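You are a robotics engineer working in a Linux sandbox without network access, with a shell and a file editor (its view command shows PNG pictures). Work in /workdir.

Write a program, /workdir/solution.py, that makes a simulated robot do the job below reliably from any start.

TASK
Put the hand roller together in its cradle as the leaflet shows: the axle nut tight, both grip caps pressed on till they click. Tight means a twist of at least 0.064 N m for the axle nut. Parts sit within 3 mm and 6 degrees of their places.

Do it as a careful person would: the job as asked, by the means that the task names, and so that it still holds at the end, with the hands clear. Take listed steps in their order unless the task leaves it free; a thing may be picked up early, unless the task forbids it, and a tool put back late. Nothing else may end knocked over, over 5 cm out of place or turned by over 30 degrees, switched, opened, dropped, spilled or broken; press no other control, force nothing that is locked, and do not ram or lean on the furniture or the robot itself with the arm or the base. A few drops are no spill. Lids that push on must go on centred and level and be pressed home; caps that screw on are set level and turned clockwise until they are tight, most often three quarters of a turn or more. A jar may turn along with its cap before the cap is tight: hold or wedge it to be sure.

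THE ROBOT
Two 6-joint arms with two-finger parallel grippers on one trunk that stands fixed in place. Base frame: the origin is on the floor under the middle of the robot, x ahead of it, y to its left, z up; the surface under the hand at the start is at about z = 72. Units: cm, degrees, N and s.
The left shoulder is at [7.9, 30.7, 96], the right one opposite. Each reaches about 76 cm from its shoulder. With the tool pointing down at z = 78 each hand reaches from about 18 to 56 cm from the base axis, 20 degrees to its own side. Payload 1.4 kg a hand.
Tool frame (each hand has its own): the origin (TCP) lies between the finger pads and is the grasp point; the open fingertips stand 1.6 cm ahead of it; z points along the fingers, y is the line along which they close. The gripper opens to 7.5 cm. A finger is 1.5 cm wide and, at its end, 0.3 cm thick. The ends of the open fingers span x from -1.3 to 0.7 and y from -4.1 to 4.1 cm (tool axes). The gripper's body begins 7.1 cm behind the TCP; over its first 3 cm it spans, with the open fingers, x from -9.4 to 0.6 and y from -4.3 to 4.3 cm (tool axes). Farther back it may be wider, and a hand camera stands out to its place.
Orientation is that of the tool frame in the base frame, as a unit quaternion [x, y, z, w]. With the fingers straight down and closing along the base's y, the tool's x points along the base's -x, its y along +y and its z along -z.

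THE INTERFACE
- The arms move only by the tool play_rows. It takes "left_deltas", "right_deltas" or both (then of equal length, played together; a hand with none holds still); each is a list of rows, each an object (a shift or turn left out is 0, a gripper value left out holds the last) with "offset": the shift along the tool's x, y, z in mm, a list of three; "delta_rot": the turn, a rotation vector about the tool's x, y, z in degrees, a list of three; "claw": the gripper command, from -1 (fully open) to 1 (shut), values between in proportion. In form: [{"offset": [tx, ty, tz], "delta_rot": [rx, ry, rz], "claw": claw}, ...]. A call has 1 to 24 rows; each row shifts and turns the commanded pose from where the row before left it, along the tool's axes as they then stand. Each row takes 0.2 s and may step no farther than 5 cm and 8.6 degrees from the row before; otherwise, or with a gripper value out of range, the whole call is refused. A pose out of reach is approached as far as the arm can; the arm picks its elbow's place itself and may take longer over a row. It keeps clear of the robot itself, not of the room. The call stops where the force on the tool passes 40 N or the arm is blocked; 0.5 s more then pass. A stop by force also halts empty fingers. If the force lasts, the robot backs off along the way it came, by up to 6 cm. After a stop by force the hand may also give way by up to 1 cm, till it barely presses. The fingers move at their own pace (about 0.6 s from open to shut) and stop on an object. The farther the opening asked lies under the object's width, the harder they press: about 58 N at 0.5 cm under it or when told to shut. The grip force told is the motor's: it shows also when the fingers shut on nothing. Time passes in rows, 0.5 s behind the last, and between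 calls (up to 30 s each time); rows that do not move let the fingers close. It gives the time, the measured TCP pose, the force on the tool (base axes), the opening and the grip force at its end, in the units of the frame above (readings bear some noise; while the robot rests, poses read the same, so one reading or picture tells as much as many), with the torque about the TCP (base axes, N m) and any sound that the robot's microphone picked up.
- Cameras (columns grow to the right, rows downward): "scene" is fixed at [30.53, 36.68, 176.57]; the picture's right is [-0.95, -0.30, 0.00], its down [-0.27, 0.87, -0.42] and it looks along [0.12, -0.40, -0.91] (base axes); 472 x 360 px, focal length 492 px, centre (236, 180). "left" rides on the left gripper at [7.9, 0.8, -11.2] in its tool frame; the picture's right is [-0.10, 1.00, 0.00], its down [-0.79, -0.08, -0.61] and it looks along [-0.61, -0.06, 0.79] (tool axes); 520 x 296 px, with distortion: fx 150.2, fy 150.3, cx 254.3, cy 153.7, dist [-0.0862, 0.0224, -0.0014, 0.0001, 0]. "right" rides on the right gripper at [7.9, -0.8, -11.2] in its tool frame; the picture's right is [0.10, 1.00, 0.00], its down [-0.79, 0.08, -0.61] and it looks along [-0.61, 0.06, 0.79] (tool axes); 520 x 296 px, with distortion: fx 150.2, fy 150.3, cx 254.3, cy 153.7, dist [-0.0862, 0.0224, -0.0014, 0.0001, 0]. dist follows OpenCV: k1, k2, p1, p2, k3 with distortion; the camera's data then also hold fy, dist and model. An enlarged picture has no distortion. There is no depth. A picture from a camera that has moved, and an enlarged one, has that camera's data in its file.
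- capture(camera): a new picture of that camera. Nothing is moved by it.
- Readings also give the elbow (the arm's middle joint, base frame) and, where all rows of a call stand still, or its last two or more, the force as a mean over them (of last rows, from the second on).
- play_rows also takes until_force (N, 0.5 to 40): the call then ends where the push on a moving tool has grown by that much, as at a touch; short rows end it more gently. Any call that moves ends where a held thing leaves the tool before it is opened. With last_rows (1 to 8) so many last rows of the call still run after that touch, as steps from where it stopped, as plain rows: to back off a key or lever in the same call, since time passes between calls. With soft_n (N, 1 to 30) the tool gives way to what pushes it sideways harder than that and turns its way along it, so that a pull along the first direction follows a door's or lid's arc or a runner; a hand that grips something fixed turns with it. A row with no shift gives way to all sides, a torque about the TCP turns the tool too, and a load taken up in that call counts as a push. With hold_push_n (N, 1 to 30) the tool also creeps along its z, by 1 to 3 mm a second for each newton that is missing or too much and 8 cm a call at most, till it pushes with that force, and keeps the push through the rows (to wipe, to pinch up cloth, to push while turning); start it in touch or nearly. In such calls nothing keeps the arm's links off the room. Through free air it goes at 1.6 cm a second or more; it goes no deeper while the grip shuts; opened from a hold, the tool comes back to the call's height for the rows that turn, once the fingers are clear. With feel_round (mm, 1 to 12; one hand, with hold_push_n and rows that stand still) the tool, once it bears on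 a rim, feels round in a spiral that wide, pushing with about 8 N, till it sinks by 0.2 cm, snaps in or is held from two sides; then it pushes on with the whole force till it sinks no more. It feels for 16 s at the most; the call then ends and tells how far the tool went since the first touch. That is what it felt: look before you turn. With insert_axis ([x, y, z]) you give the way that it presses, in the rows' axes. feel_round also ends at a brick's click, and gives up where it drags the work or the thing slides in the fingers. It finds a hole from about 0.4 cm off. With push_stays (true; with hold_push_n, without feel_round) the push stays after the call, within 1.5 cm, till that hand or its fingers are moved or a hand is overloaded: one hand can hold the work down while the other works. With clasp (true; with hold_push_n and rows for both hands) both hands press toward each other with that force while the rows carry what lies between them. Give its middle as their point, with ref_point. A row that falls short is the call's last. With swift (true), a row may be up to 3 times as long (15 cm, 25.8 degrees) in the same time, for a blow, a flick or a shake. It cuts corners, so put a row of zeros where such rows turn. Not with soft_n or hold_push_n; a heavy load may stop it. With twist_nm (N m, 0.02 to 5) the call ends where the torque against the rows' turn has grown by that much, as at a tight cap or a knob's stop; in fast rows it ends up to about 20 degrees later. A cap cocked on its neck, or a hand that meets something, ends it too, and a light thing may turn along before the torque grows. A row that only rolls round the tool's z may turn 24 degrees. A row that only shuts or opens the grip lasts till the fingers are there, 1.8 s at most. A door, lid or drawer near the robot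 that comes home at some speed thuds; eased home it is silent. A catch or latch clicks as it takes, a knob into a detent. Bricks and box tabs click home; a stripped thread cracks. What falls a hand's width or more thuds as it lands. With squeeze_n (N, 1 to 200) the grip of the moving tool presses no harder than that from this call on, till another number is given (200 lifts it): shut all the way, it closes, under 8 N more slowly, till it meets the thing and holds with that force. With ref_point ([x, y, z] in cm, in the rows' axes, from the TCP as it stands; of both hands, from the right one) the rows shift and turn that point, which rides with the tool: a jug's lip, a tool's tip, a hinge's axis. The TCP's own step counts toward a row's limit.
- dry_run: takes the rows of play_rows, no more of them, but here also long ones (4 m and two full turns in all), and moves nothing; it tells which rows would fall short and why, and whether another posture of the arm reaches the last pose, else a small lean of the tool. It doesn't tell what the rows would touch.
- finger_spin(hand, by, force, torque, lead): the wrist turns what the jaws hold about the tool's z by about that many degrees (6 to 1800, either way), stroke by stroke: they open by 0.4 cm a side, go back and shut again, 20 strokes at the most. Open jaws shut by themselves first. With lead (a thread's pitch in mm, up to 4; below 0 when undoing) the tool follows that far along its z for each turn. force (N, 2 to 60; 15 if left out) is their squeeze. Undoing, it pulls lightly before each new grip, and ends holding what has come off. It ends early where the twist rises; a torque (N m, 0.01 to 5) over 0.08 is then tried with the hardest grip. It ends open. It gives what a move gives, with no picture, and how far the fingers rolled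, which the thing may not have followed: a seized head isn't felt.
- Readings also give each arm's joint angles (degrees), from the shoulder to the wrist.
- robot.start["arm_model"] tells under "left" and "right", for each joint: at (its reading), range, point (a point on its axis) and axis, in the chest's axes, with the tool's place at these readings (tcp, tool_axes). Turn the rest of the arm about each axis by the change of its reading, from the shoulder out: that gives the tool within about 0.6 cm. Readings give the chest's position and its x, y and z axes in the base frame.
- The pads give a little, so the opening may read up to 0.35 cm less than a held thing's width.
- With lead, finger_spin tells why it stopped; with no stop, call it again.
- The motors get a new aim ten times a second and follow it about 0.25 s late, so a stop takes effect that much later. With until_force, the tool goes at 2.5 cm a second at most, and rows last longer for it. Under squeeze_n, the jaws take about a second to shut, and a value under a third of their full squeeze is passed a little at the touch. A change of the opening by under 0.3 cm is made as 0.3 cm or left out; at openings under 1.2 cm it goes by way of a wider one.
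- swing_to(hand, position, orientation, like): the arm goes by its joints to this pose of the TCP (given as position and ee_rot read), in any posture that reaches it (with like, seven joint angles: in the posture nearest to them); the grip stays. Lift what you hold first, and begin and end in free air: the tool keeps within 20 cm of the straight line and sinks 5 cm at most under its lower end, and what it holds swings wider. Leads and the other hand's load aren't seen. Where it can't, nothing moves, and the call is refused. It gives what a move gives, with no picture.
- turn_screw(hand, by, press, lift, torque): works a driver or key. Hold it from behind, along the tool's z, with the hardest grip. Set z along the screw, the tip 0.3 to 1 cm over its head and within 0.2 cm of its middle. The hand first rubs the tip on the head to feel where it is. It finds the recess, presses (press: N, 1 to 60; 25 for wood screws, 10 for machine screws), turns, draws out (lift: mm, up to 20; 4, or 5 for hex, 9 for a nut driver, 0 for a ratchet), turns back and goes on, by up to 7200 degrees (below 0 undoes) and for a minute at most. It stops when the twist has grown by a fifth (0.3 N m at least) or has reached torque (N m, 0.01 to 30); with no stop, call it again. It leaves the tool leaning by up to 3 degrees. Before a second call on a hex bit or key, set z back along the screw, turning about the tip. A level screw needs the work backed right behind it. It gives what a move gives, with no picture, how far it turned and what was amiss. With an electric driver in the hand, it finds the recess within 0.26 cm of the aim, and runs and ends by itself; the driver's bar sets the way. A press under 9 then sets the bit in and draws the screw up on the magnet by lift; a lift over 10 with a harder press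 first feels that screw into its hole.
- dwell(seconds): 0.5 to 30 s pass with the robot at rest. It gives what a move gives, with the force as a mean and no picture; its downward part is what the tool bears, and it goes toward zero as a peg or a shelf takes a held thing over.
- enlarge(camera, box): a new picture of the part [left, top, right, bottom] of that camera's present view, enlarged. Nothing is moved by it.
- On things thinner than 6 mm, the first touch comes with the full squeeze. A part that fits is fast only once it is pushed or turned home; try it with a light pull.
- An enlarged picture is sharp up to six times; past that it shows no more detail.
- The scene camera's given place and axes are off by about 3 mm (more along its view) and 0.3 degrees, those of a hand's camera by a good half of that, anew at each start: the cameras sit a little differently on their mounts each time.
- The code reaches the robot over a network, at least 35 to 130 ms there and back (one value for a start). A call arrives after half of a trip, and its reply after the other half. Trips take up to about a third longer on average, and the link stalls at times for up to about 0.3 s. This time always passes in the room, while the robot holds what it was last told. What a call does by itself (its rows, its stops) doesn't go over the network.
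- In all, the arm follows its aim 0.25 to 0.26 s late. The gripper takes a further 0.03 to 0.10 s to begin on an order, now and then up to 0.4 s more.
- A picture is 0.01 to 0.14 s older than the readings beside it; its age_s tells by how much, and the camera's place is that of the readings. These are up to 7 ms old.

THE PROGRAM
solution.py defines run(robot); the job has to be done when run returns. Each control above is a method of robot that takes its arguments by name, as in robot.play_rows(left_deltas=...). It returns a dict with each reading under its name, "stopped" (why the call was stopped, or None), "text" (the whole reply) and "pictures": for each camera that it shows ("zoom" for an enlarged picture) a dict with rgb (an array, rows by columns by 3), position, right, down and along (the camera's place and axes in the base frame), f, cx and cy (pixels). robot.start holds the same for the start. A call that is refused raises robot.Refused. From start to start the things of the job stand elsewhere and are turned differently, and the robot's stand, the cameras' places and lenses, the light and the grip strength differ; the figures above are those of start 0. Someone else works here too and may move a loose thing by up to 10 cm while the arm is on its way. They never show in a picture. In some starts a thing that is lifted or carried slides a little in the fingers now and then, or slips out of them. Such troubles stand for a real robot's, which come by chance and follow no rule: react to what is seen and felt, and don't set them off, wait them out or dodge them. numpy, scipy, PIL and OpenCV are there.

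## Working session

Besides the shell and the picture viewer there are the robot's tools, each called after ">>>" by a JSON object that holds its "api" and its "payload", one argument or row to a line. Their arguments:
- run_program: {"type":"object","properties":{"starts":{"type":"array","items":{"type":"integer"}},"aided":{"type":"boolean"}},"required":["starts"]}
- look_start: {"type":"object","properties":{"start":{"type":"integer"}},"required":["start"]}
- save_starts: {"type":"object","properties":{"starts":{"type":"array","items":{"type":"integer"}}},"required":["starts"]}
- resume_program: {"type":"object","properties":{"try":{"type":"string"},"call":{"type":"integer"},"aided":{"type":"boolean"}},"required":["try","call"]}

Start 0 reads:
time: 0.0
left_position: [29.6, 40.94, 96.71]
left_ee_rot: [-0.001, 1.0, 0.009, -0.003]
left_contact_force: [1.0, -0.2, -0.5]
left_torque: [0.01, 0.02, -0.02]
left_grip_width: 7.49
left_grip_force: 0.1
left_joint angles: [-20.7, 6.1, 0.0, 101.2, 72.6, 91.1, -20.6]
left_elbow: [10.52, 31.71, 122.2]
right_position: [33.39, -28.19, 96.89]
right_ee_rot: [0.001, 1.0, 0.004, 0.003]
right_contact_force: [0.4, 0.2, -0.3]
right_torque: [0.05, 0.0, -0.01]
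right_grip_width: 7.49
right_grip_force: 0.0
right_joint angles: [3.0, 9.8, 0.0, 96.4, 73.4, 89.6, 3.1]
right_elbow: [12.49, -29.69, 122.01]
chest position: [-0.01, -0.01, 95.99]
chest axes: [[1.0, 0.0, 0.0], [0.0, 1.0, 0.0], [0.0, 0.0, 1.0]]
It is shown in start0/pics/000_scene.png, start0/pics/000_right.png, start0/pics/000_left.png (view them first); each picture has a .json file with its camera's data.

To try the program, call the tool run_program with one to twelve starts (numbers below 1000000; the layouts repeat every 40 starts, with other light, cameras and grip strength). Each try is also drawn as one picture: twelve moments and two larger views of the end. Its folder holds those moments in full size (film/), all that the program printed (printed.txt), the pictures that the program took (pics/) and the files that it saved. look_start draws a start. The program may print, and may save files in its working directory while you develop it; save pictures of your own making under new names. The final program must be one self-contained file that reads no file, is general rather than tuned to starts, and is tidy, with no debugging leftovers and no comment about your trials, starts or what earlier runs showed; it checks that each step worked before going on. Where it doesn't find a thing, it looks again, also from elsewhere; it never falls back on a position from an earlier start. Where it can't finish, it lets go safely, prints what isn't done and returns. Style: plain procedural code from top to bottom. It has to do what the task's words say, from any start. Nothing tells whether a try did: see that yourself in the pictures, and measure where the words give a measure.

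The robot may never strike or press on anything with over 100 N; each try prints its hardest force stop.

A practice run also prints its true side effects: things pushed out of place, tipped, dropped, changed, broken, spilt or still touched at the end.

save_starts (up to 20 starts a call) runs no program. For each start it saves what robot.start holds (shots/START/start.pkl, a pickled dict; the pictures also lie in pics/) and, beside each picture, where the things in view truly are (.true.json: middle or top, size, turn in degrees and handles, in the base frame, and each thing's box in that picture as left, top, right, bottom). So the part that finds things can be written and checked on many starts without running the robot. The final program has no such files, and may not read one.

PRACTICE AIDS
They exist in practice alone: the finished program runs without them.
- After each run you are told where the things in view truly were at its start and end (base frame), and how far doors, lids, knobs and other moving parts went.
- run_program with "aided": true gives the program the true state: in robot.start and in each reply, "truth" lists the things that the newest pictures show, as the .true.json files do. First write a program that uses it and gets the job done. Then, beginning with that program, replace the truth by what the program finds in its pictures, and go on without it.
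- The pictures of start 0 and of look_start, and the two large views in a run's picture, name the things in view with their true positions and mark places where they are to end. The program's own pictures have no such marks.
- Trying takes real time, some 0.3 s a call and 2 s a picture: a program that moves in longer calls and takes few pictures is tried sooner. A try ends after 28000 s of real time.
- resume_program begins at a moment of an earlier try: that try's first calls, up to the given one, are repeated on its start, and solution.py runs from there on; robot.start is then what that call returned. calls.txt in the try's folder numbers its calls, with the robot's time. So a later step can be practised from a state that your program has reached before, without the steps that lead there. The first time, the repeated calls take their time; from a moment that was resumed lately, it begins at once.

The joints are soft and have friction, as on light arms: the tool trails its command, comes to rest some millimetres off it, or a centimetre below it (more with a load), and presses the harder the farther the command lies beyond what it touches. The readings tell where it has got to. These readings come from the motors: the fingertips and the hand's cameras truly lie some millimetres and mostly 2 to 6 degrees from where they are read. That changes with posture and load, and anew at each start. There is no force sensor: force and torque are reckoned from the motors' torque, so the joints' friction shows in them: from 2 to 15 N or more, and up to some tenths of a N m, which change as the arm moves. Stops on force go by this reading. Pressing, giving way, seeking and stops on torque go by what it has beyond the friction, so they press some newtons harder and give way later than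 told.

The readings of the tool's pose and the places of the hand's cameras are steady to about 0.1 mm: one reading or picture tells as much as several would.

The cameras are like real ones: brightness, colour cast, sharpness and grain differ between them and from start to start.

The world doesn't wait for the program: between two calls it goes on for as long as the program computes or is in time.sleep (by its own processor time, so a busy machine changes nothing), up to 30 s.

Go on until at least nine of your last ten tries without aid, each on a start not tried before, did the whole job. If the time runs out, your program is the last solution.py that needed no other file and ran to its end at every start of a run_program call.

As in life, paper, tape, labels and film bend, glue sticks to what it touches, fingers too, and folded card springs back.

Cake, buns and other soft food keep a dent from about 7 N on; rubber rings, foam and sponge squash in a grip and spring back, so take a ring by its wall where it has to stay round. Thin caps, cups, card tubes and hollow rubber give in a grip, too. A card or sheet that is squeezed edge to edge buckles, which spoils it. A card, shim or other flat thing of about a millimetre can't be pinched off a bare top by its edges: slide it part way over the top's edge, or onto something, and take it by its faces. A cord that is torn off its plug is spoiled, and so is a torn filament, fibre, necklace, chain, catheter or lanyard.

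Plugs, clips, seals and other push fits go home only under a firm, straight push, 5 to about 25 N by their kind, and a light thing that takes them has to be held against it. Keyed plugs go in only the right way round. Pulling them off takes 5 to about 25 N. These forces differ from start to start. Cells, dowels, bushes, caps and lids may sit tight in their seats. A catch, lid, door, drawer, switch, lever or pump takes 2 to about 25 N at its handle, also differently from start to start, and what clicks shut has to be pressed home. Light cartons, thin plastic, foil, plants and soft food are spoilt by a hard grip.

```bash
cd /workdir; ls -laR . | head -50; cat start0/pics/*.json; nproc; python3 -c "import cv2, scipy, numpy; print(cv2.__version__, scipy.__version__, numpy.__version__)"
```

```text
.:
total 16
drwxr-xr-x  4 agent agent 4096 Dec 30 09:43 .
drwxr-xr-x 22 root  root  4096 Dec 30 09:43 ..
drwxr-xr-x  2 agent agent 4096 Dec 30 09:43 pics
drwxr-xr-x  3 agent agent 4096 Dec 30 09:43 start0

./pics:
total 8
drwxr-xr-x 2 agent agent 4096 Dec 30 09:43 .
drwxr-xr-x 4 agent agent 4096 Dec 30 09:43 ..

./start0:
total 12
drwxr-xr-x 3 agent agent 4096 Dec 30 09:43 .
drwxr-xr-x 4 agent agent 4096 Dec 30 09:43 ..
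drwxr-xr-x 2 agent agent 4096 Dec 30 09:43 pics

./start0/pics:
total 724
drwxr-xr-x 2 agent agent   4096 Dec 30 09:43 .
drwxr-xr-x 3 agent agent   4096 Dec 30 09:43 ..
-rw-r--r-- 1 agent agent    275 Jan  1  1970 000_left.json
-rw-r--r-- 1 agent agent 244245 Jan  1  1970 000_left.png
-rw-r--r-- 1 agent agent    274 Jan  1  1970 000_right.json
-rw-r--r-- 1 agent agent 210143 Jan  1  1970 000_right.png
-rw-r--r-- 1 agent agent    196 Jan  1  1970 000_scene.json
-rw-r--r-- 1 agent agent 259024 Jan  1  1970 000_scene.png
{"position": [21.7, 41.45, 108.05], "right": [0.0957, 0.9952, 0.0203], "down": [0.7893, -0.0884, 0.6077], "along": [0.6066, -0.0422, -0.7939], "f": 150.2, "cx": 254.3, "cy": 153.7, "fy": 150.3, "dist": [-0.0862, 0.0224, -0.0014, 0.0001, 0], "model": "radial", "age_s": 0.048}{"position": [25.42, -28.98, 108.17], "right": [-0.0961, 0.9953, 0.0074], "down": [0.7827, 0.071, 0.6183], "along": [0.615, 0.0653, -0.7859], "f": 150.2, "cx": 254.3, "cy": 153.7, "fy": 150.3, "dist": [-0.0862, 0.0224, -0.0014, 0.0001, 0], "model": "radial", "age_s": 0.027}{"position": [30.53, 36.68, 176.57], "right": [-0.9547, -0.2977, 0.0], "down": [-0.2706, 0.8679, -0.4166], "along": [0.124, -0.3977, -0.9091], "f": 492.1, "cx": 236.0, "cy": 180.0, "age_s": 0.029}2
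4.12.0 1.16.1 2.3.5
```

View /workdir/start0/pics/000_scene.png

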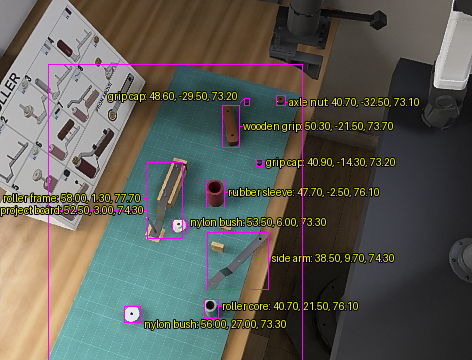

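View /workdir/start0/pics/000_right.png

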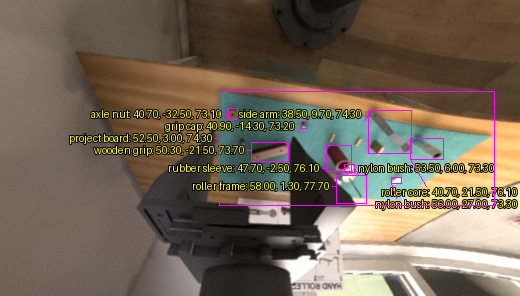

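View /workdir/start0/pics/000_left.png

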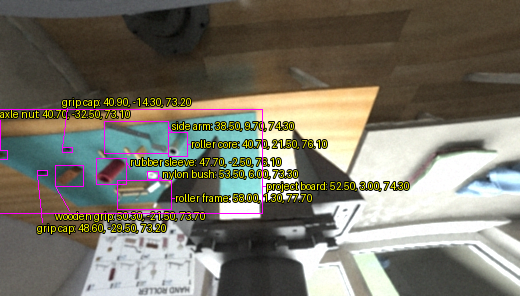

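>>> {"api": "save_starts", "payload": {
  "starts": [0,1,2,3,4,5,6,7,8,9,10,11,12,13,14,15,16,17,18,19]
}}

```text
shots/0: start.pkl, pics/000_scene.true.json, pics/000_right.true.json, pics/000_left.true.json
shots/1: start.pkl, pics/000_scene.true.json, pics/000_right.true.json, pics/000_left.true.json
shots/2: start.pkl, pics/000_scene.true.json, pics/000_right.true.json, pics/000_left.true.json
shots/3: start.pkl, pics/000_scene.true.json, pics/000_right.true.json, pics/000_left.true.json
shots/4: start.pkl, pics/000_scene.true.json, pics/000_right.true.json, pics/000_left.true.json
shots/5: start.pkl, pics/000_scene.true.json, pics/000_right.true.json, pics/000_left.true.json
shots/6: start.pkl, pics/000_scene.true.json, pics/000_right.true.json, pics/000_left.true.json
shots/7: start.pkl, pics/000_scene.true.json, pics/000_right.true.json, pics/000_left.true.json
shots/8: start.pkl, pics/000_scene.true.json, pics/000_right.true.json, pics/000_left.true.json
shots/9: start.pkl, pics/000_scene.true.json, pics/000_right.true.json, pics/000_left.true.json
shots/10: start.pkl, pics/000_scene.true.json, pics/000_right.true.json, pics/000_left.true.json
shots/11: start.pkl, pics/000_scene.true.json, pics/000_right.true.json, pics/000_left.true.json
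shots/12: start.pkl, pics/000_scene.true.json, pics/000_right.true.json, pics/000_left.true.json
shots/13: start.pkl, pics/000_scene.true.json, pics/000_right.true.json, pics/000_left.true.json
shots/14: start.pkl, pics/000_scene.true.json, pics/000_right.true.json, pics/000_left.true.json
shots/15: start.pkl, pics/000_scene.true.json, pics/000_right.true.json, pics/000_left.true.json
shots/16: start.pkl, pics/000_scene.true.json, pics/000_right.true.json, pics/000_left.true.json
shots/17: start.pkl, pics/000_scene.true.json, pics/000_right.true.json, pics/000_left.true.json
shots/18: start.pkl, pics/000_scene.true.json, pics/000_right.true.json, pics/000_left.true.json
shots/19: start.pkl, pics/000_scene.true.json, pics/000_right.true.json, pics/000_left.true.json
```

>>> {"api": "look_start", "payload": {
  "start": 1
}}

```text
time: 0.0
left_position: [25.94, 46.99, 96.76]
left_ee_rot: [-0.002, 1.0, 0.01, -0.001]
left_contact_force: [0.8, 0.1, 0.0]
left_torque: [0.04, -0.01, 0.02]
left_grip_width: 7.49
left_grip_force: 0.1
left_joint angles: [-34.3, 4.9, 0.0, 102.3, 72.2, 91.0, -34.2]
left_elbow: [9.5, 32.4, 122.31]
right_position: [30.0, -14.68, 96.88]
right_ee_rot: [0.0, 1.0, 0.005, 0.0]
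right_contact_force: [0.3, -0.8, 0.0]
right_torque: [0.01, -0.02, -0.01]
right_grip_width: 7.49
right_grip_force: 0.0
right_joint angles: [28.1, 10.8, 0.0, 95.3, 73.7, 89.6, 28.1]
right_elbow: [12.11, -26.7, 121.9]
chest position: [0.02, -0.01, 96.0]
chest axes: [[1.0, 0.0004, 0.0], [-0.0004, 1.0, 0.0], [0.0, 0.0, 1.0]]
pictures: runs/002_start1/pics/000_scene.png, runs/002_start1/pics/000_right.png, runs/002_start1/pics/000_left.png
```

```bash
cd /workdir; ls -R . | head -60; cat shots/0/pics/000_scene.true.json; echo; python3 -c "
import pickle
d=pickle.load(open('shots/0/start.pkl','rb'))
for k,v in d.items():
    if k=='pictures':
        for c,p in v.items(): print(c,{a:(b if a!='rgb' else b.shape) for a,b in p.items()})
    else: print(k,v)
"
```

```text
.:
pics
runs
shots
start0

./pics:

./runs:
002_start1

./runs/002_start1:
pics

./runs/002_start1/pics:
000_left.json
000_left.png
000_right.json
000_right.png
000_scene.json
000_scene.png

./shots:
0
1
10
11
12
13
14
15
16
17
18
19
2
3
4
5
6
7
8
9

./shots/0:
pics
start.pkl

./shots/0/pics:
000_left.json
000_left.png
000_left.true.json
000_right.json
000_right.png
000_right.true.json
000_scene.json
000_scene.png
000_scene.true.json

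./shots/1:
{"time_s": 0.0, "things": [{"name": "nylon bush", "centre": [53.5, 6.0, 73.3], "size": [3.0, 2.9, 1.5], "yaw": 41.0, "tilt": 0, "foot_top_z": [72.6, 74.1], "box": [172, 219, 186, 233]}, {"name": "roller core", "centre": [40.7, 21.5, 76.1], "size": [2.5, 2.5, 7.0], "yaw": 45.0, "tilt": 0, "foot_top_z": [72.6, 79.6], "box": [204, 299, 218, 318]}, {"name": "rubber sleeve", "centre": [47.7, -2.5, 76.1], "size": [3.8, 3.8, 7.0], "yaw": 124.0, "tilt": 0, "foot_top_z": [72.6, 79.6], "box": [206, 179, 224, 207]}, {"name": "nylon bush", "centre": [56.0, 27.0, 73.3], "size": [3.0, 2.9, 1.5], "yaw": 90.0, "tilt": 180, "foot_top_z": [72.6, 74.1], "box": [124, 306, 140, 322]}, {"name": "wooden grip", "centre": [50.3, -21.5, 73.7], "size": [10.4, 2.6, 2.2], "yaw": -63.0, "tilt": 0, "foot_top_z": [72.6, 74.8], "box": [222, 105, 239, 147]}, {"name": "side arm", "centre": [38.5, 9.7, 74.3], "size": [17.6, 2.2, 3.4], "yaw": -117.0, "tilt": 0, "foot_top_z": [72.6, 76.0], "box": [207, 232, 268, 289]}, {"name": "axle nut", "centre": [40.7, -32.5, 73.1], "size": [2.2, 2.2, 1.0], "yaw": 5.0, "tilt": 0, "foot_top_z": [72.6, 73.6], "box": [276, 95, 285, 105]}, {"name": "grip cap", "centre": [40.9, -14.3, 73.2], "size": [1.4, 1.4, 1.2], "yaw": 121.0, "tilt": 0, "foot_top_z": [72.6, 73.8], "box": [256, 159, 262, 166]}, {"name": "grip cap", "centre": [48.6, -29.5, 73.2], "size": [1.4, 1.4, 1.2], "yaw": -132.0, "tilt": 0, "foot_top_z": [72.6, 73.8], "box": [244, 98, 249, 105]}, {"name": "project board", "centre": [52.5, 3.0, 74.3], "size": [78.0, 33.0, 4.5], "yaw": -90.0, "tilt": 0, "foot_top_z": [72.0, 76.5], "box": [48, 64, 302, 360]}, {"name": "roller frame", "centre": [58.0, 1.3, 77.7], "size": [17.6, 2.2, 10.2], "yaw": -90.0, "tilt": 0, "foot_top_z": [72.6, 82.8], "box": [147, 162, 182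, 238]}]}
stopped None
text time: 0.0
left_position: [29.6, 40.94, 96.71]
left_ee_rot: [-0.001, 1.0, 0.009, -0.003]
left_contact_force: [1.0, -0.2, -0.5]
left_torque: [0.01, 0.02, -0.02]
left_grip_width: 7.49
left_grip_force: 0.1
left_joint angles: [-20.7, 6.1, 0.0, 101.2, 72.6, 91.1, -20.6]
left_elbow: [10.52, 31.71, 122.2]
right_position: [33.39, -28.19, 96.89]
right_ee_rot: [0.001, 1.0, 0.004, 0.003]
right_contact_force: [0.4, 0.2, -0.3]
right_torque: [0.05, 0.0, -0.01]
right_grip_width: 7.49
right_grip_force: 0.0
right_joint angles: [3.0, 9.8, 0.0, 96.4, 73.4, 89.6, 3.1]
right_elbow: [12.49, -29.69, 122.01]
chest position: [-0.01, -0.01, 95.99]
chest axes: [[1.0, 0.0, 0.0], [0.0, 1.0, 0.0], [0.0, 0.0, 1.0]]
time 0.0
left_position [29.6, 40.94, 96.71]
left_ee_rot [-0.001, 1.0, 0.009, -0.003]
left_contact_force [1.0, -0.2, -0.5]
left_torque [0.01, 0.02, -0.02]
left_grip_width 7.49
left_grip_force 0.1
left_joint angles [-20.7, 6.1, 0.0, 101.2, 72.6, 91.1, -20.6]
left_elbow [10.52, 31.71, 122.2]
right_position [33.39, -28.19, 96.89]
right_ee_rot [0.001, 1.0, 0.004, 0.003]
right_contact_force [0.4, 0.2, -0.3]
right_torque [0.05, 0.0, -0.01]
right_grip_width 7.49
right_grip_force 0.0
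right_joint angles [3.0, 9.8, 0.0, 96.4, 73.4, 89.6, 3.1]
right_elbow [12.49, -29.69, 122.01]
chest position [-0.01, -0.01, 95.99]
chest axes [[1.0, 0.0, 0.0], [0.0, 1.0, 0.0], [0.0, 0.0, 1.0]]
scene {'position': array([ 30.53,  36.68, 176.57]), 'right': array([-0.9547, -0.2977,  0.    ]), 'down': array([-0.2706,  0.8679, -0.4166]), 'along': array([ 0.124 , -0.3977, -0.9091]), 'f': 492.1, 'cx': 236.0, 'cy': 180.0, 'age_s': 0.029, 'rgb': (360, 472, 3)}
right {'position': array([ 25.42, -28.98, 108.17]), 'right': array([-0.0961,  0.9953,  0.0074]), 'down': array([0.7827, 0.071 , 0.6183]), 'along': array([ 0.615 ,  0.0653, -0.7859]), 'f': 150.2, 'cx': 254.3, 'cy': 153.7, 'fy': 150.3, 'dist': array([-0.0862,  0.0224, -0.0014,  0.0001,  0.    ]), 'model': 'radial', 'age_s': 0.027, 'rgb': (296, 520, 3)}
left {'position': array([ 21.7 ,  41.45, 108.05]), 'right': array([0.0957, 0.9952, 0.0203]), 'down': array([ 0.7893, -0.0884,  0.6077]), 'along': array([ 0.6066, -0.0422, -0.7939]), 'f': 150.2, 'cx': 254.3, 'cy': 153.7, 'fy': 150.3, 'dist': array([-0.0862,  0.0224, -0.0014,  0.0001,  0.    ]), 'model': 'radial', 'age_s': 0.048, 'rgb': (296, 520, 3)}
arm_model {'left': {'at': [-20.71, 6.13, 0.0, 101.15, 72.58, 91.12, -20.59], 'range': [[-148.0, 173.0], [-88.0, 118.0], [0.0, 0.0], [2.0, 175.0], [-88.0, 88.0], [2.0, 178.0], [-118.0, 118.0]], 'point': [[6.0, 30.0, -4.09], [7.87, 30.71, 0.0], [7.87, 30.71, 0.0], [10.51, 31.7, 26.25], [34.06, 40.61, 24.7], [37.77, 42.01, 17.31], [34.06, 40.68, 13.77]], 'axis': [[0.0, 0.0, -1.0], [-0.3537, 0.9354, 0.0], [0.0, 0.0, 0.0], [-0.3537, 0.9354, 0.0], [-0.3537, 0.9354, 0.0], [0.9354, 0.3537, 0.0025], [0.0046, -0.0192, 0.9998]], 'slides': [False, False, False, False, False, False, False], 'tcp': [29.6, 40.92, 0.69], 'tool_axes': [[-1.0, -0.0022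, 0.0045], [-0.0022, 0.9998, 0.0192], [-0.0046, 0.0192, -0.9998]]}, 'right': {'at': [3.02, 9.76, 0.0, 96.44, 73.41, 89.64, 3.09], 'range': [[-148.0, 173.0], [-88.0, 118.0], [0.0, 0.0], [2.0, 175.0], [-88.0, 88.0], [2.0, 178.0], [-118.0, 118.0]], 'point': [[6.0, -30.0, -4.09], [8.0, -29.89, 0.0], [8.0, -29.89, 0.0], [12.46, -29.66, 26.02], [37.63, -28.33, 24.95], [41.63, -28.12, 17.58], [37.71, -28.3, 14.02]], 'axis': [[0.0, 0.0, 1.0], [-0.0527, 0.9986, 0.0], [0.0, 0.0, 0.0], [-0.0527, 0.9986, 0.0], [-0.0527, 0.9986, 0.0], [-0.9986, -0.0527, -0.0069], [0.0066, 0.0067, -1.0]], 'slides': [False, False, False, False, False, False, False], 'tcp': [33.39, -28.21, 0.89], 'tool_axes': [[-1.0, 0.0011, -0.0066], [0.0011, 1.0, 0.0067], [0.0066, 0.0067, -1.0]]}}
```

View /workdir/runs/002_start1/pics/000_scene.png

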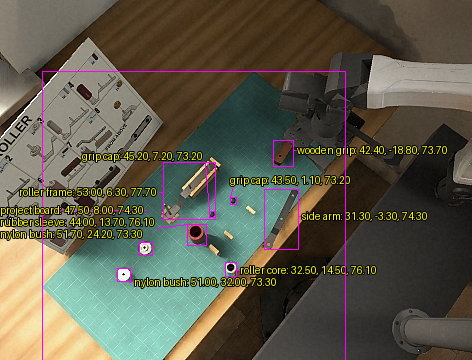

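```bash
cd /workdir; cat > solution.py <<'EOF'
import numpy as np
from PIL import Image
def run(robot):
    n=0
    for box in [[0,0,150,115],[0,110,150,225],[40,30,120,110],[60,60,150,140],[0,90,80,170],[30,130,120,220],[130,150,210,245],[190,220,280,325],[200,85,300,175],[110,290,160,330],[160,165,240,240]]:
        r=robot.enlarge(camera="scene", box=box)
        p=r["pictures"]["zoom"]
        print(box,p["rgb"].shape,{k:v for k,v in p.items() if k!='rgb'})
        Image.fromarray(p["rgb"]).save(f"z{n}.png"); n+=1
    print(r["text"])
    print(r.keys())
    print([a for a in dir(robot) if not a.startswith('__')])
EOF
python3 - <<'EOF'
import json,glob
for s in range(20):
    t={}
    for c in ['scene','left','right']:
        for th in json.load(open(f'/workdir/shots/{s}/pics/000_{c}.true.json'))['things']:
            t[(th['name'],tuple(th['centre']))]=th
    print('start',s, json.load(open(f'/workdir/shots/{s}/pics/000_scene.json')))
    for k in sorted(t):
        th=t[k]; print('   ',th['name'],th['centre'],th['size'],th['yaw'],th['tilt'],th['foot_top_z'],{a:b for a,b in th.items() if a not in('name','centre','size','yaw','tilt','foot_top_z','box')})
EOF
```

```text
start 0 {'position': [30.53, 36.68, 176.57], 'right': [-0.9547, -0.2977, 0.0], 'down': [-0.2706, 0.8679, -0.4166], 'along': [0.124, -0.3977, -0.9091], 'f': 492.1, 'cx': 236.0, 'cy': 180.0, 'age_s': 0.029}
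    axle nut [40.7, -32.5, 73.1] [2.2, 2.2, 1.0] 5.0 0 [72.6, 73.6] {}
    grip cap [40.9, -14.3, 73.2] [1.4, 1.4, 1.2] 121.0 0 [72.6, 73.8] {}
    grip cap [48.6, -29.5, 73.2] [1.4, 1.4, 1.2] -132.0 0 [72.6, 73.8] {}
    nylon bush [53.5, 6.0, 73.3] [3.0, 2.9, 1.5] 41.0 0 [72.6, 74.1] {}
    nylon bush [56.0, 27.0, 73.3] [3.0, 2.9, 1.5] 90.0 180 [72.6, 74.1] {}
    project board [52.5, 3.0, 74.3] [78.0, 33.0, 4.5] -90.0 0 [72.0, 76.5] {}
    roller core [40.7, 21.5, 76.1] [2.5, 2.5, 7.0] 45.0 0 [72.6, 79.6] {}
    roller frame [58.0, 1.3, 77.7] [17.6, 2.2, 10.2] -90.0 0 [72.6, 82.8] {}
    rubber sleeve [47.7, -2.5, 76.1] [3.8, 3.8, 7.0] 124.0 0 [72.6, 79.6] {}
    side arm [38.5, 9.7, 74.3] [17.6, 2.2, 3.4] -117.0 0 [72.6, 76.0] {}
    wooden grip [50.3, -21.5, 73.7] [10.4, 2.6, 2.2] -63.0 0 [72.6, 74.8] {}
start 1 {'position': [24.83, 22.47, 179.87], 'right': [-0.7543, -0.6566, 0.0], 'down': [-0.6255, 0.7186, -0.304], 'along': [0.1996, -0.2293, -0.9527], 'f': 437.5, 'cx': 236.0, 'cy': 180.0, 'age_s': 0.053}
    axle nut [45.3, -28.3, 73.1] [2.2, 2.2, 1.0] 90.0 0 [72.6, 73.6] {}
    grip cap [43.5, 1.1, 73.2] [1.4, 1.4, 1.2] 73.0 0 [72.6, 73.8] {}
    grip cap [45.2, 7.2, 73.2] [1.4, 1.4, 1.2] 141.0 0 [72.6, 73.8] {}
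    nylon bush [51.0, 32.0, 73.3] [3.0, 2.9, 1.5] 90.0 180 [72.6, 74.1] {}
    nylon bush [51.7, 24.2, 73.3] [3.0, 2.9, 1.5] 124.0 0 [72.6, 74.1] {}
    project board [47.5, 8.0, 74.3] [78.0, 33.0, 4.5] -90.0 0 [72.0, 76.5] {}
    roller core [32.5, 14.5, 76.1] [2.5, 2.5, 7.0] -86.0 0 [72.6, 79.6] {}
    roller frame [53.0, 6.3, 77.7] [17.6, 2.2, 10.2] -90.0 0 [72.6, 82.8] {}
    rubber sleeve [44.0, 13.7, 76.1] [3.8, 3.8, 7.0] -171.0 0 [72.6, 79.6] {}
    side arm [31.3, -3.3, 74.3] [17.6, 2.2, 3.4] -76.0 0 [72.6, 76.0] {}
    wooden grip [42.4, -18.8, 73.7] [10.4, 2.6, 2.2] 99.0 0 [72.6, 74.8] {}
start 2 {'position': [10.22, 73.9, 145.93], 'right': [-0.9405, -0.3398, 0.0], 'down': [-0.2438, 0.675, -0.6964], 'along': [0.2366, -0.6549, -0.7177], 'f': 450.7, 'cx': 236.0, 'cy': 180.0, 'age_s': 0.045}
    axle nut [21.3, -12.4, 73.1] [2.2, 2.2, 1.0] 157.0 0 [72.6, 73.6] {}
    grip cap [35.9, -19.2, 73.2] [1.4, 1.4, 1.2] 135.0 0 [72.6, 73.8] {}
    grip cap [37.6, -11.6, 73.2] [1.4, 1.4, 1.2] 136.0 0 [72.6, 73.8] {}
    hand roller leaflet [70.5, 10.2, 85.3] [42.0, 19.3, 26.5] -100.0 0 [72.0, 98.5] {}
    nylon bush [23.6, 23.3, 73.3] [3.0, 2.9, 1.5] -141.0 0 [72.6, 74.1] {}
    nylon bush [41.0, 27.0, 73.3] [3.0, 2.9, 1.5] 90.0 180 [72.6, 74.1] {}
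    project board [37.5, 3.0, 74.3] [78.0, 33.0, 4.5] -90.0 0 [72.0, 76.5] {}
    roller core [27.6, 1.0, 76.1] [2.5, 2.5, 7.0] -138.0 0 [72.6, 79.6] {}
    roller frame [43.0, 1.3, 77.7] [17.6, 2.2, 10.2] -90.0 0 [72.6, 82.8] {}
    rubber sleeve [26.1, 15.2, 76.1] [3.8, 3.8, 7.0] -99.0 0 [72.6, 79.6] {}
    side arm [39.4, 37.2, 74.3] [17.6, 2.2, 3.4] 35.0 0 [72.6, 76.0] {}
    wooden grip [35.7, 8.9, 73.7] [10.4, 2.6, 2.2] 143.0 0 [72.6, 74.8] {}
start 3 {'position': [9.46, 39.16, 166.9], 'right': [-0.7436, -0.6686, 0.0], 'down': [-0.5831, 0.6485, -0.4893], 'along': [0.3272, -0.3639, -0.8721], 'f': 346.0, 'cx': 236.0, 'cy': 180.0, 'age_s': 0.133}
    axle nut [46.5, -10.2, 73.1] [2.2, 2.2, 1.0] 50.0 0 [72.6, 73.6] {}
    nylon bush [51.4, 35.0, 73.3] [3.0, 2.9, 1.5] 179.0 0 [72.6, 74.1] {}
    nylon bush [61.0, 27.0, 73.3] [3.0, 2.9, 1.5] 90.0 180 [72.6, 74.1] {}
    roller core [54.2, 22.2, 76.1] [2.5, 2.5, 7.0] -168.0 0 [72.6, 79.6] {}
    rubber sleeve [54.8, -1.3, 76.1] [3.8, 3.8, 7.0] -109.0 0 [72.6, 79.6] {}
    side arm [41.8, 8.2, 74.3] [17.6, 2.2, 3.4] 94.0 0 [72.6, 76.0] {}
    wooden grip [52.6, -32.4, 73.7] [10.4, 2.6, 2.2] 135.0 0 [72.6, 74.8] {}
start 4 {'position': [4.34, 72.28, 135.45], 'right': [-0.7994, -0.6008, 0.0], 'down': [-0.3455, 0.4597, -0.8181], 'along': [0.4916, -0.654, -0.575], 'f': 490.4, 'cx': 236.0, 'cy': 180.0, 'age_s': 0.093}
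    axle nut [49.4, 18.5, 73.1] [2.2, 2.2, 1.0] -99.0 0 [72.6, 73.6] {}
    grip cap [34.1, -9.5, 73.2] [1.4, 1.4, 1.2] 38.0 0 [72.6, 73.8] {}
    grip cap [48.8, 3.1, 73.2] [1.4, 1.4, 1.2] 9.0 0 [72.6, 73.8] {}
    nylon bush [50.9, 24.4, 73.3] [3.0, 2.9, 1.5] 94.0 0 [72.6, 74.1] {}
    nylon bush [51.0, 37.0, 73.3] [3.0, 2.9, 1.5] 90.0 180 [72.6, 74.1] {}
    project board [47.5, 13.0, 74.3] [78.0, 33.0, 4.5] -90.0 0 [72.0, 76.5] {}
    roller core [49.3, 45.1, 76.1] [2.5, 2.5, 7.0] -128.0 0 [72.6, 79.6] {}
    roller frame [53.0, 11.3, 77.7] [17.6, 2.2, 10.2] -90.0 0 [72.6, 82.8] {}
    rubber sleeve [45.5, 28.8, 76.1] [3.8, 3.8, 7.0] -174.0 0 [72.6, 79.6] {}
    side arm [39.4, 15.7, 74.9] [17.6, 2.2, 3.4] 39.0 6 [72.5, 77.3] {}
    wooden grip [49.2, -17.4, 73.7] [10.4, 2.6, 2.2] -32.0 0 [72.6, 74.8] {}
start 5 {'position': [-48.74, 77.22, 212.23], 'right': [-0.7145, -0.6996, 0.0], 'down': [-0.5237, 0.5349, -0.6631], 'along': [0.4639, -0.4738, -0.7486], 'f': 494.5, 'cx': 236.0, 'cy': 180.0, 'age_s': 0.052}
    axle nut [41.2, -31.7, 73.1] [2.2, 2.2, 1.0] -38.0 0 [72.6, 73.6] {}
    grip cap [30.1, -29.0, 73.2] [1.4, 1.4, 1.2] -38.0 0 [72.6, 73.8] {}
    grip cap [37.1, -24.8, 73.2] [1.4, 1.4, 1.2] -19.0 0 [72.6, 73.8] {}
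    hand roller leaflet [69.7, 0.4, 85.3] [42.0, 19.3, 26.5] -85.0 0 [72.0, 98.5] {}
    nylon bush [34.5, 6.3, 73.3] [3.0, 2.9, 1.5] 73.0 0 [72.6, 74.1] {}
    nylon bush [41.0, 27.0, 73.3] [3.0, 2.9, 1.5] 90.0 180 [72.6, 74.1] {}
    project board [37.5, 3.0, 74.3] [78.0, 33.0, 4.5] -90.0 0 [72.0, 76.5] {}
    roller core [39.1, 19.3, 76.1] [2.5, 2.5, 7.0] 86.0 0 [72.6, 79.6] {}
    roller frame [43.0, 1.3, 77.7] [17.6, 2.2, 10.2] -90.0 0 [72.6, 82.8] {}
    rubber sleeve [30.1, 36.4, 76.1] [3.8, 3.8, 7.0] 29.0 0 [72.6, 79.6] {}
    side arm [30.4, 17.8, 74.3] [17.6, 2.2, 3.4] -126.0 0 [72.6, 76.0] {}
    wooden grip [25.0, -15.3, 73.7] [10.4, 2.6, 2.2] -68.0 0 [72.6, 74.8] {}
start 6 {'position': [34.49, -3.85, 188.21], 'right': [0.9538, -0.3005, 0.0], 'down': [-0.2976, -0.9445, -0.139], 'along': [0.0418, 0.1326, -0.9903], 'f': 354.5, 'cx': 236.0, 'cy': 180.0, 'age_s': 0.074}
    axle nut [51.6, -14.2, 73.1] [2.2, 2.2, 1.0] -26.0 0 [72.6, 73.6] {}
    nylon bush [52.3, 29.6, 73.3] [3.0, 2.9, 1.5] -148.0 0 [72.6, 74.1] {}
    nylon bush [61.0, 22.0, 73.3] [3.0, 2.9, 1.5] 90.0 180 [72.6, 74.1] {}
    roller core [43.7, 16.3, 76.1] [2.5, 2.5, 7.0] 12.0 0 [72.6, 79.6] {}
    rubber sleeve [45.9, 25.6, 76.1] [3.8, 3.8, 7.0] -5.0 0 [72.6, 79.6] {}
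    side arm [48.2, -0.9, 75.1] [17.6, 2.2, 3.4] 135.0 7 [72.5, 77.6] {}
    wooden grip [40.3, -16.5, 73.6] [10.4, 2.6, 2.2] 99.0 14 [72.0, 75.2] {}
start 7 {'position': [42.17, 72.48, 156.43], 'right': [-0.994, -0.1097, 0.0], 'down': [-0.0845, 0.7651, -0.6384], 'along': [0.0701, -0.6345, -0.7697], 'f': 452.0, 'cx': 236.0, 'cy': 180.0, 'age_s': 0.091}
    axle nut [51.4, -8.7, 73.1] [2.2, 2.2, 1.0] 6.0 0 [72.6, 73.6] {}
    grip cap [39.3, -7.8, 73.2] [1.4, 1.4, 1.2] -131.0 0 [72.6, 73.8] {}
    grip cap [54.9, 13.6, 73.2] [1.4, 1.4, 1.2] 95.0 0 [72.6, 73.8] {}
    nylon bush [44.4, 35.2, 73.3] [3.0, 2.9, 1.5] 41.0 0 [72.6, 74.1] {}
    nylon bush [56.0, 37.0, 73.3] [3.0, 2.9, 1.5] 90.0 180 [72.6, 74.1] {}
    project board [52.5, 13.0, 74.3] [78.0, 33.0, 4.5] -90.0 0 [72.0, 76.5] {}
    roller core [39.2, 37.4, 76.1] [2.5, 2.5, 7.0] -134.0 0 [72.6, 79.6] {}
    roller frame [58.0, 11.3, 77.7] [17.6, 2.2, 10.2] -90.0 0 [72.6, 82.8] {}
    rubber sleeve [48.5, 10.7, 76.1] [3.8, 3.8, 7.0] 138.0 0 [72.6, 79.6] {}
    side arm [43.8, 20.4, 74.3] [17.6, 2.2, 3.4] 8.0 0 [72.6, 76.0] {}
    wooden grip [37.6, -0.8, 73.7] [10.4, 2.6, 2.2] -148.0 0 [72.6, 74.8] {}
start 8 {'position': [15.29, -65.81, 148.86], 'right': [0.7905, -0.6125, 0.0], 'down': [-0.4276, -0.5518, -0.716], 'along': [0.4386, 0.566, -0.6981], 'f': 455.5, 'cx': 236.0, 'cy': 180.0, 'age_s': 0.068}
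    axle nut [40.4, 8.2, 72.9] [2.2, 2.2, 1.0] -49.0 22 [71.8, 73.9] {}
    grip cap [49.2, -38.9, 73.2] [1.4, 1.4, 1.2] 65.0 0 [72.6, 73.8] {}
    grip cap [54.1, -17.5, 73.2] [1.4, 1.4, 1.2] -165.0 0 [72.6, 73.8] {}
    nylon bush [59.6, -21.6, 73.3] [3.0, 2.9, 1.5] -117.0 0 [72.6, 74.1] {}
    project board [57.5, -7.0, 74.3] [78.0, 33.0, 4.5] -90.0 0 [72.0, 76.5] {}
    roller core [55.2, 27.2, 76.1] [2.5, 2.5, 7.0] -179.0 0 [72.6, 79.6] {}
    roller frame [63.0, -8.7, 77.7] [17.6, 2.2, 10.2] -90.0 0 [72.6, 82.8] {}
    rubber sleeve [55.9, 11.3, 76.1] [3.8, 3.8, 7.0] 177.0 0 [72.6, 79.6] {}
    side arm [50.1, -6.8, 75.1] [17.6, 2.2, 3.4] 13.0 5 [72.6, 77.6] {}
    wooden grip [45.1, -21.9, 73.7] [10.4, 2.6, 2.2] -30.0 0 [72.6, 74.8] {}
start 9 {'position': [28.88, 0.92, 179.9], 'right': [0.0278, -0.9996, 0.0], 'down': [-0.9757, -0.0272, -0.2173], 'along': [0.2172, 0.006, -0.9761], 'f': 394.4, 'cx': 236.0, 'cy': 180.0, 'age_s': 0.113}
    axle nut [50.2, -37.0, 73.1] [2.2, 2.2, 1.0] 177.0 0 [72.6, 73.6] {}
    grip cap [43.0, -29.0, 73.2] [1.4, 1.4, 1.2] -45.0 0 [72.6, 73.8] {}
    grip cap [46.5, -24.7, 73.2] [1.4, 1.4, 1.2] 88.0 0 [72.6, 73.8] {}
    nylon bush [43.1, 13.8, 73.3] [3.0, 2.9, 1.5] 16.0 0 [72.6, 74.1] {}
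    nylon bush [61.0, 22.0, 73.3] [3.0, 2.9, 1.5] 90.0 180 [72.6, 74.1] {}
    roller core [43.9, 8.6, 76.1] [2.5, 2.5, 7.0] 133.0 0 [72.6, 79.6] {}
    rubber sleeve [44.8, -1.1, 76.1] [3.8, 3.8, 7.0] -47.0 0 [72.6, 79.6] {}
    side arm [53.2, -3.2, 74.5] [17.6, 2.2, 3.4] -110.0 5 [72.1, 76.9] {}
    wooden grip [58.7, -35.7, 73.7] [10.4, 2.6, 2.2] -30.0 0 [72.6, 74.8] {}
start 10 {'position': [11.65, 64.97, 135.52], 'right': [-0.938, -0.3467, 0.0], 'down': [-0.1958, 0.5297, -0.8252], 'along': [0.2861, -0.774, -0.5648], 'f': 416.7, 'cx': 236.0, 'cy': 180.0, 'age_s': 0.071}
    axle nut [35.3, -35.1, 73.1] [2.2, 2.2, 1.0] -65.0 0 [72.6, 73.6] {}
    grip cap [29.7, -8.8, 73.2] [1.4, 1.4, 1.2] 140.0 0 [72.6, 73.8] {}
    grip cap [30.0, -26.2, 73.2] [1.4, 1.4, 1.2] 178.0 0 [72.6, 73.8] {}
    nylon bush [26.9, -12.7, 73.3] [3.0, 2.9, 1.5] 176.0 0 [72.6, 74.1] {}
    nylon bush [46.0, 22.0, 73.3] [3.0, 2.9, 1.5] 90.0 180 [72.6, 74.1] {}
    project board [42.5, -2.0, 74.3] [78.0, 33.0, 4.5] -90.0 0 [72.0, 76.5] {}
    roller core [26.1, 16.7, 76.1] [2.5, 2.5, 7.0] -127.0 0 [72.6, 79.6] {}
    roller frame [48.0, -3.7, 77.7] [17.6, 2.2, 10.2] -90.0 0 [72.6, 82.8] {}
    rubber sleeve [35.5, -7.3, 76.1] [3.8, 3.8, 7.0] -88.0 0 [72.6, 79.6] {}
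    side arm [36.8, 8.8, 74.3] [17.6, 2.2, 3.4] 100.0 0 [72.6, 76.0] {}
    wooden grip [42.0, -7.1, 73.7] [10.4, 2.6, 2.2] 73.0 0 [72.6, 74.8] {}
start 11 {'position': [23.71, 9.08, 182.32], 'right': [-0.5592, -0.829, 0.0], 'down': [-0.8063, 0.5439, -0.2324], 'along': [0.1927, -0.13, -0.9726], 'f': 394.2, 'cx': 236.0, 'cy': 180.0, 'age_s': 0.074}
    axle nut [54.4, -21.3, 73.1] [2.2, 2.2, 1.0] 12.0 0 [72.6, 73.6] {}
    nylon bush [49.3, 15.9, 73.3] [3.0, 2.9, 1.5] 90.0 0 [72.6, 74.1] {}
    nylon bush [56.0, 32.0, 73.3] [3.0, 2.9, 1.5] 90.0 180 [72.6, 74.1] {}
    project board [52.5, 8.0, 74.3] [78.0, 33.0, 4.5] -90.0 0 [72.0, 76.5] {}
    roller core [38.6, 14.5, 76.1] [2.5, 2.5, 7.0] -115.0 0 [72.6, 79.6] {}
    roller frame [58.0, 6.3, 77.7] [17.6, 2.2, 10.2] -90.0 0 [72.6, 82.8] {}
    rubber sleeve [44.6, 38.9, 76.1] [3.8, 3.8, 7.0] 18.0 0 [72.6, 79.6] {}
    side arm [32.4, 2.8, 72.9] [17.6, 2.2, 3.4] 89.0 90 [71.8, 74.0] {}
    wooden grip [41.4, -20.2, 73.7] [10.4, 2.6, 2.2] -8.0 0 [72.6, 74.8] {}
start 12 {'position': [35.21, -26.36, 174.86], 'right': [0.9062, -0.4229, 0.0], 'down': [-0.3973, -0.8515, -0.3421], 'along': [0.1447, 0.31, -0.9397], 'f': 447.0, 'cx': 236.0, 'cy': 180.0, 'age_s': 0.047}
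    axle nut [45.3, 5.0, 73.1] [2.2, 2.2, 1.0] -149.0 0 [72.6, 73.6] {}
    grip cap [35.2, -18.9, 72.6] [1.4, 1.4, 1.2] 157.0 0 [72.0, 73.2] {}
    grip cap [48.4, -14.7, 73.2] [1.4, 1.4, 1.2] 143.0 0 [72.6, 73.8] {}
    nylon bush [51.3, 26.0, 73.3] [3.0, 2.9, 1.5] -37.0 0 [72.6, 74.1] {}
    nylon bush [56.0, 27.0, 73.3] [3.0, 2.9, 1.5] 90.0 180 [72.6, 74.1] {}
    project board [52.5, 3.0, 74.3] [78.0, 33.0, 4.5] -90.0 0 [72.0, 76.5] {}
    roller core [45.5, 31.3, 76.1] [2.5, 2.5, 7.0] -170.0 0 [72.6, 79.6] {}
    roller frame [58.0, 1.3, 77.7] [17.6, 2.2, 10.2] -90.0 0 [72.6, 82.8] {}
    rubber sleeve [38.0, 6.2, 76.1] [3.8, 3.8, 7.0] -142.0 0 [72.6, 79.6] {}
    side arm [45.8, -1.4, 74.3] [17.6, 2.2, 3.4] -16.0 0 [72.6, 76.0] {}
    wooden grip [40.5, -16.5, 73.7] [10.4, 2.6, 2.2] 86.0 0 [72.6, 74.8] {}
start 13 {'position': [23.09, 26.15, 174.51], 'right': [-0.8926, -0.4509, 0.0], 'down': [-0.43, 0.8512, -0.3008], 'along': [0.1356, -0.2685, -0.9537], 'f': 443.9, 'cx': 236.0, 'cy': 180.0, 'age_s': 0.124}
    axle nut [47.4, -9.4, 73.1] [2.2, 2.2, 1.0] -152.0 0 [72.6, 73.6] {}
    grip cap [44.7, -29.7, 73.2] [1.4, 1.4, 1.2] -16.0 0 [72.6, 73.8] {}
    grip cap [51.3, 3.3, 73.2] [1.4, 1.4, 1.2] 12.0 0 [72.6, 73.8] {}
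    nylon bush [30.4, -13.7, 73.2] [3.0, 2.9, 1.5] -66.0 19 [71.9, 74.5] {}
    nylon bush [51.0, 17.0, 73.3] [3.0, 2.9, 1.5] 90.0 180 [72.6, 74.1] {}
    project board [47.5, -7.0, 74.3] [78.0, 33.0, 4.5] -90.0 0 [72.0, 76.5] {}
    roller core [47.6, 4.6, 76.1] [2.5, 2.5, 7.0] 98.0 0 [72.6, 79.6] {}
    roller frame [53.0, -8.7, 77.7] [17.6, 2.2, 10.2] -90.0 0 [72.6, 82.8] {}
    rubber sleeve [49.1, 25.7, 76.1] [3.8, 3.8, 7.0] -158.0 0 [72.6, 79.6] {}
    side arm [39.1, -15.1, 75.1] [17.6, 2.2, 3.4] 80.0 0 [73.4, 76.8] {}
    wooden grip [47.4, -19.4, 73.7] [10.4, 2.6, 2.2] -114.0 0 [72.6, 74.8] {}
start 14 {'position': [8.61, 66.41, 131.61], 'right': [-0.9382, -0.3461, 0.0], 'down': [-0.1926, 0.5221, -0.8309], 'along': [0.2875, -0.7795, -0.5565], 'f': 468.2, 'cx': 236.0, 'cy': 180.0, 'age_s': 0.026}
    axle nut [43.3, -11.8, 73.1] [2.2, 2.2, 1.0] -144.0 0 [72.6, 73.6] {}
    grip cap [23.9, -26.9, 72.6] [1.4, 1.4, 1.2] -116.0 180 [72.0, 73.2] {}
    grip cap [43.8, -5.5, 73.2] [1.4, 1.4, 1.2] -64.0 0 [72.6, 73.8] {}
    nylon bush [45.6, 9.8, 73.3] [3.0, 2.9, 1.5] 149.0 0 [72.6, 74.1] {}
    nylon bush [46.0, 22.0, 73.3] [3.0, 2.9, 1.5] 90.0 180 [72.6, 74.1] {}
    project board [42.5, -2.0, 74.3] [78.0, 33.0, 4.5] -90.0 0 [72.0, 76.5] {}
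    roller core [27.6, -4.6, 76.1] [2.5, 2.5, 7.0] -9.0 0 [72.6, 79.6] {}
    roller frame [48.0, -3.7, 77.7] [17.6, 2.2, 10.2] -90.0 0 [72.6, 82.8] {}
    rubber sleeve [34.4, 11.3, 76.1] [3.8, 3.8, 7.0] -171.0 0 [72.6, 79.6] {}
    side arm [33.5, -2.7, 75.1] [17.6, 2.2, 3.4] -90.0 0 [73.4, 76.8] {}
    wooden grip [28.7, -16.4, 73.7] [10.4, 2.6, 2.2] -7.0 0 [72.6, 74.8] {}
start 15 {'position': [19.39, 72.21, 136.49], 'right': [-0.9525, -0.3045, 0.0], 'down': [-0.177, 0.5536, -0.8138], 'along': [0.2478, -0.7751, -0.5812], 'f': 450.5, 'cx': 236.0, 'cy': 180.0, 'age_s': 0.061}
    axle nut [41.3, -34.3, 73.1] [2.2, 2.2, 1.0] -154.0 0 [72.6, 73.6] {}
    grip cap [28.2, 2.8, 73.2] [1.4, 1.4, 1.2] 40.0 0 [72.6, 73.8] {}
    grip cap [41.1, -29.4, 73.2] [1.4, 1.4, 1.2] 144.0 0 [72.6, 73.8] {}
    nylon bush [39.8, -14.8, 73.3] [3.0, 2.9, 1.5] -109.0 0 [72.6, 74.1] {}
    nylon bush [46.0, 22.0, 73.3] [3.0, 2.9, 1.5] 90.0 180 [72.6, 74.1] {}
    project board [42.5, -2.0, 74.3] [78.0, 33.0, 4.5] -90.0 0 [72.0, 76.5] {}
    roller core [26.6, -6.6, 76.1] [2.5, 2.5, 7.0] -87.0 0 [72.6, 79.6] {}
    roller frame [48.0, -3.7, 77.7] [17.6, 2.2, 10.2] -90.0 0 [72.6, 82.8] {}
    rubber sleeve [45.7, 32.3, 76.1] [3.8, 3.8, 7.0] -128.0 0 [72.6, 79.6] {}
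    side arm [39.0, 9.8, 74.3] [17.6, 2.2, 3.4] -91.0 0 [72.6, 76.0] {}
    wooden grip [46.0, -26.0, 73.7] [10.4, 2.6, 2.2] -82.0 0 [72.6, 74.8] {}
start 16 {'position': [36.28, 115.0, 153.6], 'right': [-0.994, -0.1089, 0.0], 'down': [-0.0602, 0.5495, -0.8333], 'along': [0.0908, -0.8284, -0.5528], 'f': 494.5, 'cx': 236.0, 'cy': 180.0, 'age_s': 0.083}
    axle nut [37.5, 6.8, 73.1] [2.2, 2.2, 1.0] 119.0 0 [72.6, 73.6] {}
    grip cap [39.7, -22.6, 73.2] [1.4, 1.4, 1.2] 138.0 0 [72.6, 73.8] {}
    nylon bush [45.9, 36.3, 73.3] [3.0, 2.9, 1.5] 146.0 0 [72.6, 74.1] {}
    nylon bush [56.0, 32.0, 73.3] [3.0, 2.9, 1.5] 90.0 180 [72.6, 74.1] {}
    project board [52.5, 8.0, 74.3] [78.0, 33.0, 4.5] -90.0 0 [72.0, 76.5] {}
    roller core [51.1, 2.1, 76.1] [2.5, 2.5, 7.0] -176.0 0 [72.6, 79.6] {}
    roller frame [58.0, 6.3, 77.7] [17.6, 2.2, 10.2] -90.0 0 [72.6, 82.8] {}
    rubber sleeve [39.4, 27.5, 76.1] [3.8, 3.8, 7.0] 159.0 0 [72.6, 79.6] {}
    side arm [51.9, 14.4, 74.3] [17.6, 2.2, 3.4] -80.0 0 [72.6, 76.0] {}
    wooden grip [52.5, -16.9, 73.7] [10.4, 2.6, 2.2] 37.0 0 [72.6, 74.8] {}
start 17 {'position': [-2.02, 91.98, 104.03], 'right': [-0.8752, -0.4837, 0.0], 'down': [-0.0939, 0.1699, -0.981], 'along': [0.4745, -0.8586, -0.1942], 'f': 426.5, 'cx': 236.0, 'cy': 180.0, 'age_s': 0.024}
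    axle nut [32.5, -14.1, 73.1] [2.2, 2.2, 1.0] -90.0 0 [72.6, 73.6] {}
    grip cap [30.2, 9.3, 72.7] [1.4, 1.4, 1.2] -84.0 87 [71.7, 73.6] {}
    grip cap [36.8, -21.6, 73.2] [1.4, 1.4, 1.2] 106.0 0 [72.6, 73.8] {}
    nylon bush [30.5, 26.5, 73.2] [3.0, 2.9, 1.5] 130.0 20 [71.8, 74.6] {}
    nylon bush [51.0, 37.0, 73.3] [3.0, 2.9, 1.5] 90.0 180 [72.6, 74.1] {}
    project board [47.5, 13.0, 74.3] [78.0, 33.0, 4.5] -90.0 0 [72.0, 76.5] {}
    roller core [34.4, 19.7, 76.1] [2.5, 2.5, 7.0] 47.0 0 [72.6, 79.6] {}
    roller frame [53.0, 11.3, 77.7] [17.6, 2.2, 10.2] -90.0 0 [72.6, 82.8] {}
    rubber sleeve [46.3, 2.6, 76.1] [3.8, 3.8, 7.0] 35.0 0 [72.6, 79.6] {}
    side arm [42.1, 42.0, 74.3] [17.6, 2.2, 3.4] -97.0 0 [72.6, 76.0] {}
    wooden grip [43.9, -11.4, 73.7] [10.4, 2.6, 2.2] 89.0 0 [72.6, 74.8] {}
start 18 {'position': [-16.56, 96.39, 158.41], 'right': [-0.8215, -0.5702, 0.0], 'down': [-0.3239, 0.4667, -0.823], 'along': [0.4692, -0.6761, -0.5681], 'f': 494.5, 'cx': 236.0, 'cy': 180.0, 'age_s': 0.041}
    axle nut [38.1, -12.7, 73.1] [2.2, 2.2, 1.0] 143.0 0 [72.6, 73.6] {}
    grip cap [38.6, 5.9, 73.2] [1.4, 1.4, 1.2] 176.0 0 [72.6, 73.8] {}
    nylon bush [36.8, 0.4, 73.3] [3.0, 2.9, 1.5] -113.0 0 [72.6, 74.1] {}
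    nylon bush [56.0, 32.0, 73.3] [3.0, 2.9, 1.5] 90.0 180 [72.6, 74.1] {}
    project board [52.5, 8.0, 74.3] [78.0, 33.0, 4.5] -90.0 0 [72.0, 76.5] {}
    roller core [50.1, 36.5, 76.1] [2.5, 2.5, 7.0] 146.0 0 [72.6, 79.6] {}
    roller frame [58.0, 6.3, 77.7] [17.6, 2.2, 10.2] -90.0 0 [72.6, 82.8] {}
    rubber sleeve [40.9, 39.5, 76.1] [3.8, 3.8, 7.0] -21.0 0 [72.6, 79.6] {}
    side arm [46.4, 16.0, 74.3] [17.6, 2.2, 3.4] 117.0 0 [72.6, 76.0] {}
    wooden grip [46.3, -27.1, 73.7] [10.4, 2.6, 2.2] -133.0 0 [72.6, 74.8] {}
start 19 {'position': [9.98, 67.55, 139.76], 'right': [-0.8313, -0.5559, 0.0], 'down': [-0.3321, 0.4966, -0.802], 'along': [0.4458, -0.6667, -0.5973], 'f': 471.5, 'cx': 236.0, 'cy': 180.0, 'age_s': 0.043}
    axle nut [49.1, 4.1, 73.1] [2.2, 2.2, 1.0] 60.0 0 [72.6, 73.6] {}
    grip cap [36.7, 2.5, 73.2] [1.4, 1.4, 1.2] -165.0 0 [72.6, 73.8] {}
    grip cap [50.4, -5.0, 73.2] [1.4, 1.4, 1.2] 132.0 0 [72.6, 73.8] {}
    nylon bush [36.1, -2.5, 73.3] [3.0, 2.9, 1.5] 41.0 0 [72.6, 74.1] {}
    nylon bush [56.0, 27.0, 73.3] [3.0, 2.9, 1.5] 90.0 180 [72.6, 74.1] {}
    project board [52.5, 3.0, 74.3] [78.0, 33.0, 4.5] -90.0 0 [72.0, 76.5] {}
    roller core [46.2, 34.0, 76.1] [2.5, 2.5, 7.0] 113.0 0 [72.6, 79.6] {}
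    roller frame [58.0, 1.3, 77.7] [17.6, 2.2, 10.2] -90.0 0 [72.6, 82.8] {}
    rubber sleeve [39.7, 14.3, 76.1] [3.8, 3.8, 7.0] 88.0 0 [72.6, 79.6] {}
    side arm [51.0, 10.4, 74.3] [17.6, 2.2, 3.4] -87.0 0 [72.6, 76.0] {}
    wooden grip [39.7, -15.6, 73.7] [10.4, 2.6, 2.2] 125.0 0 [72.6, 74.8] {}
```

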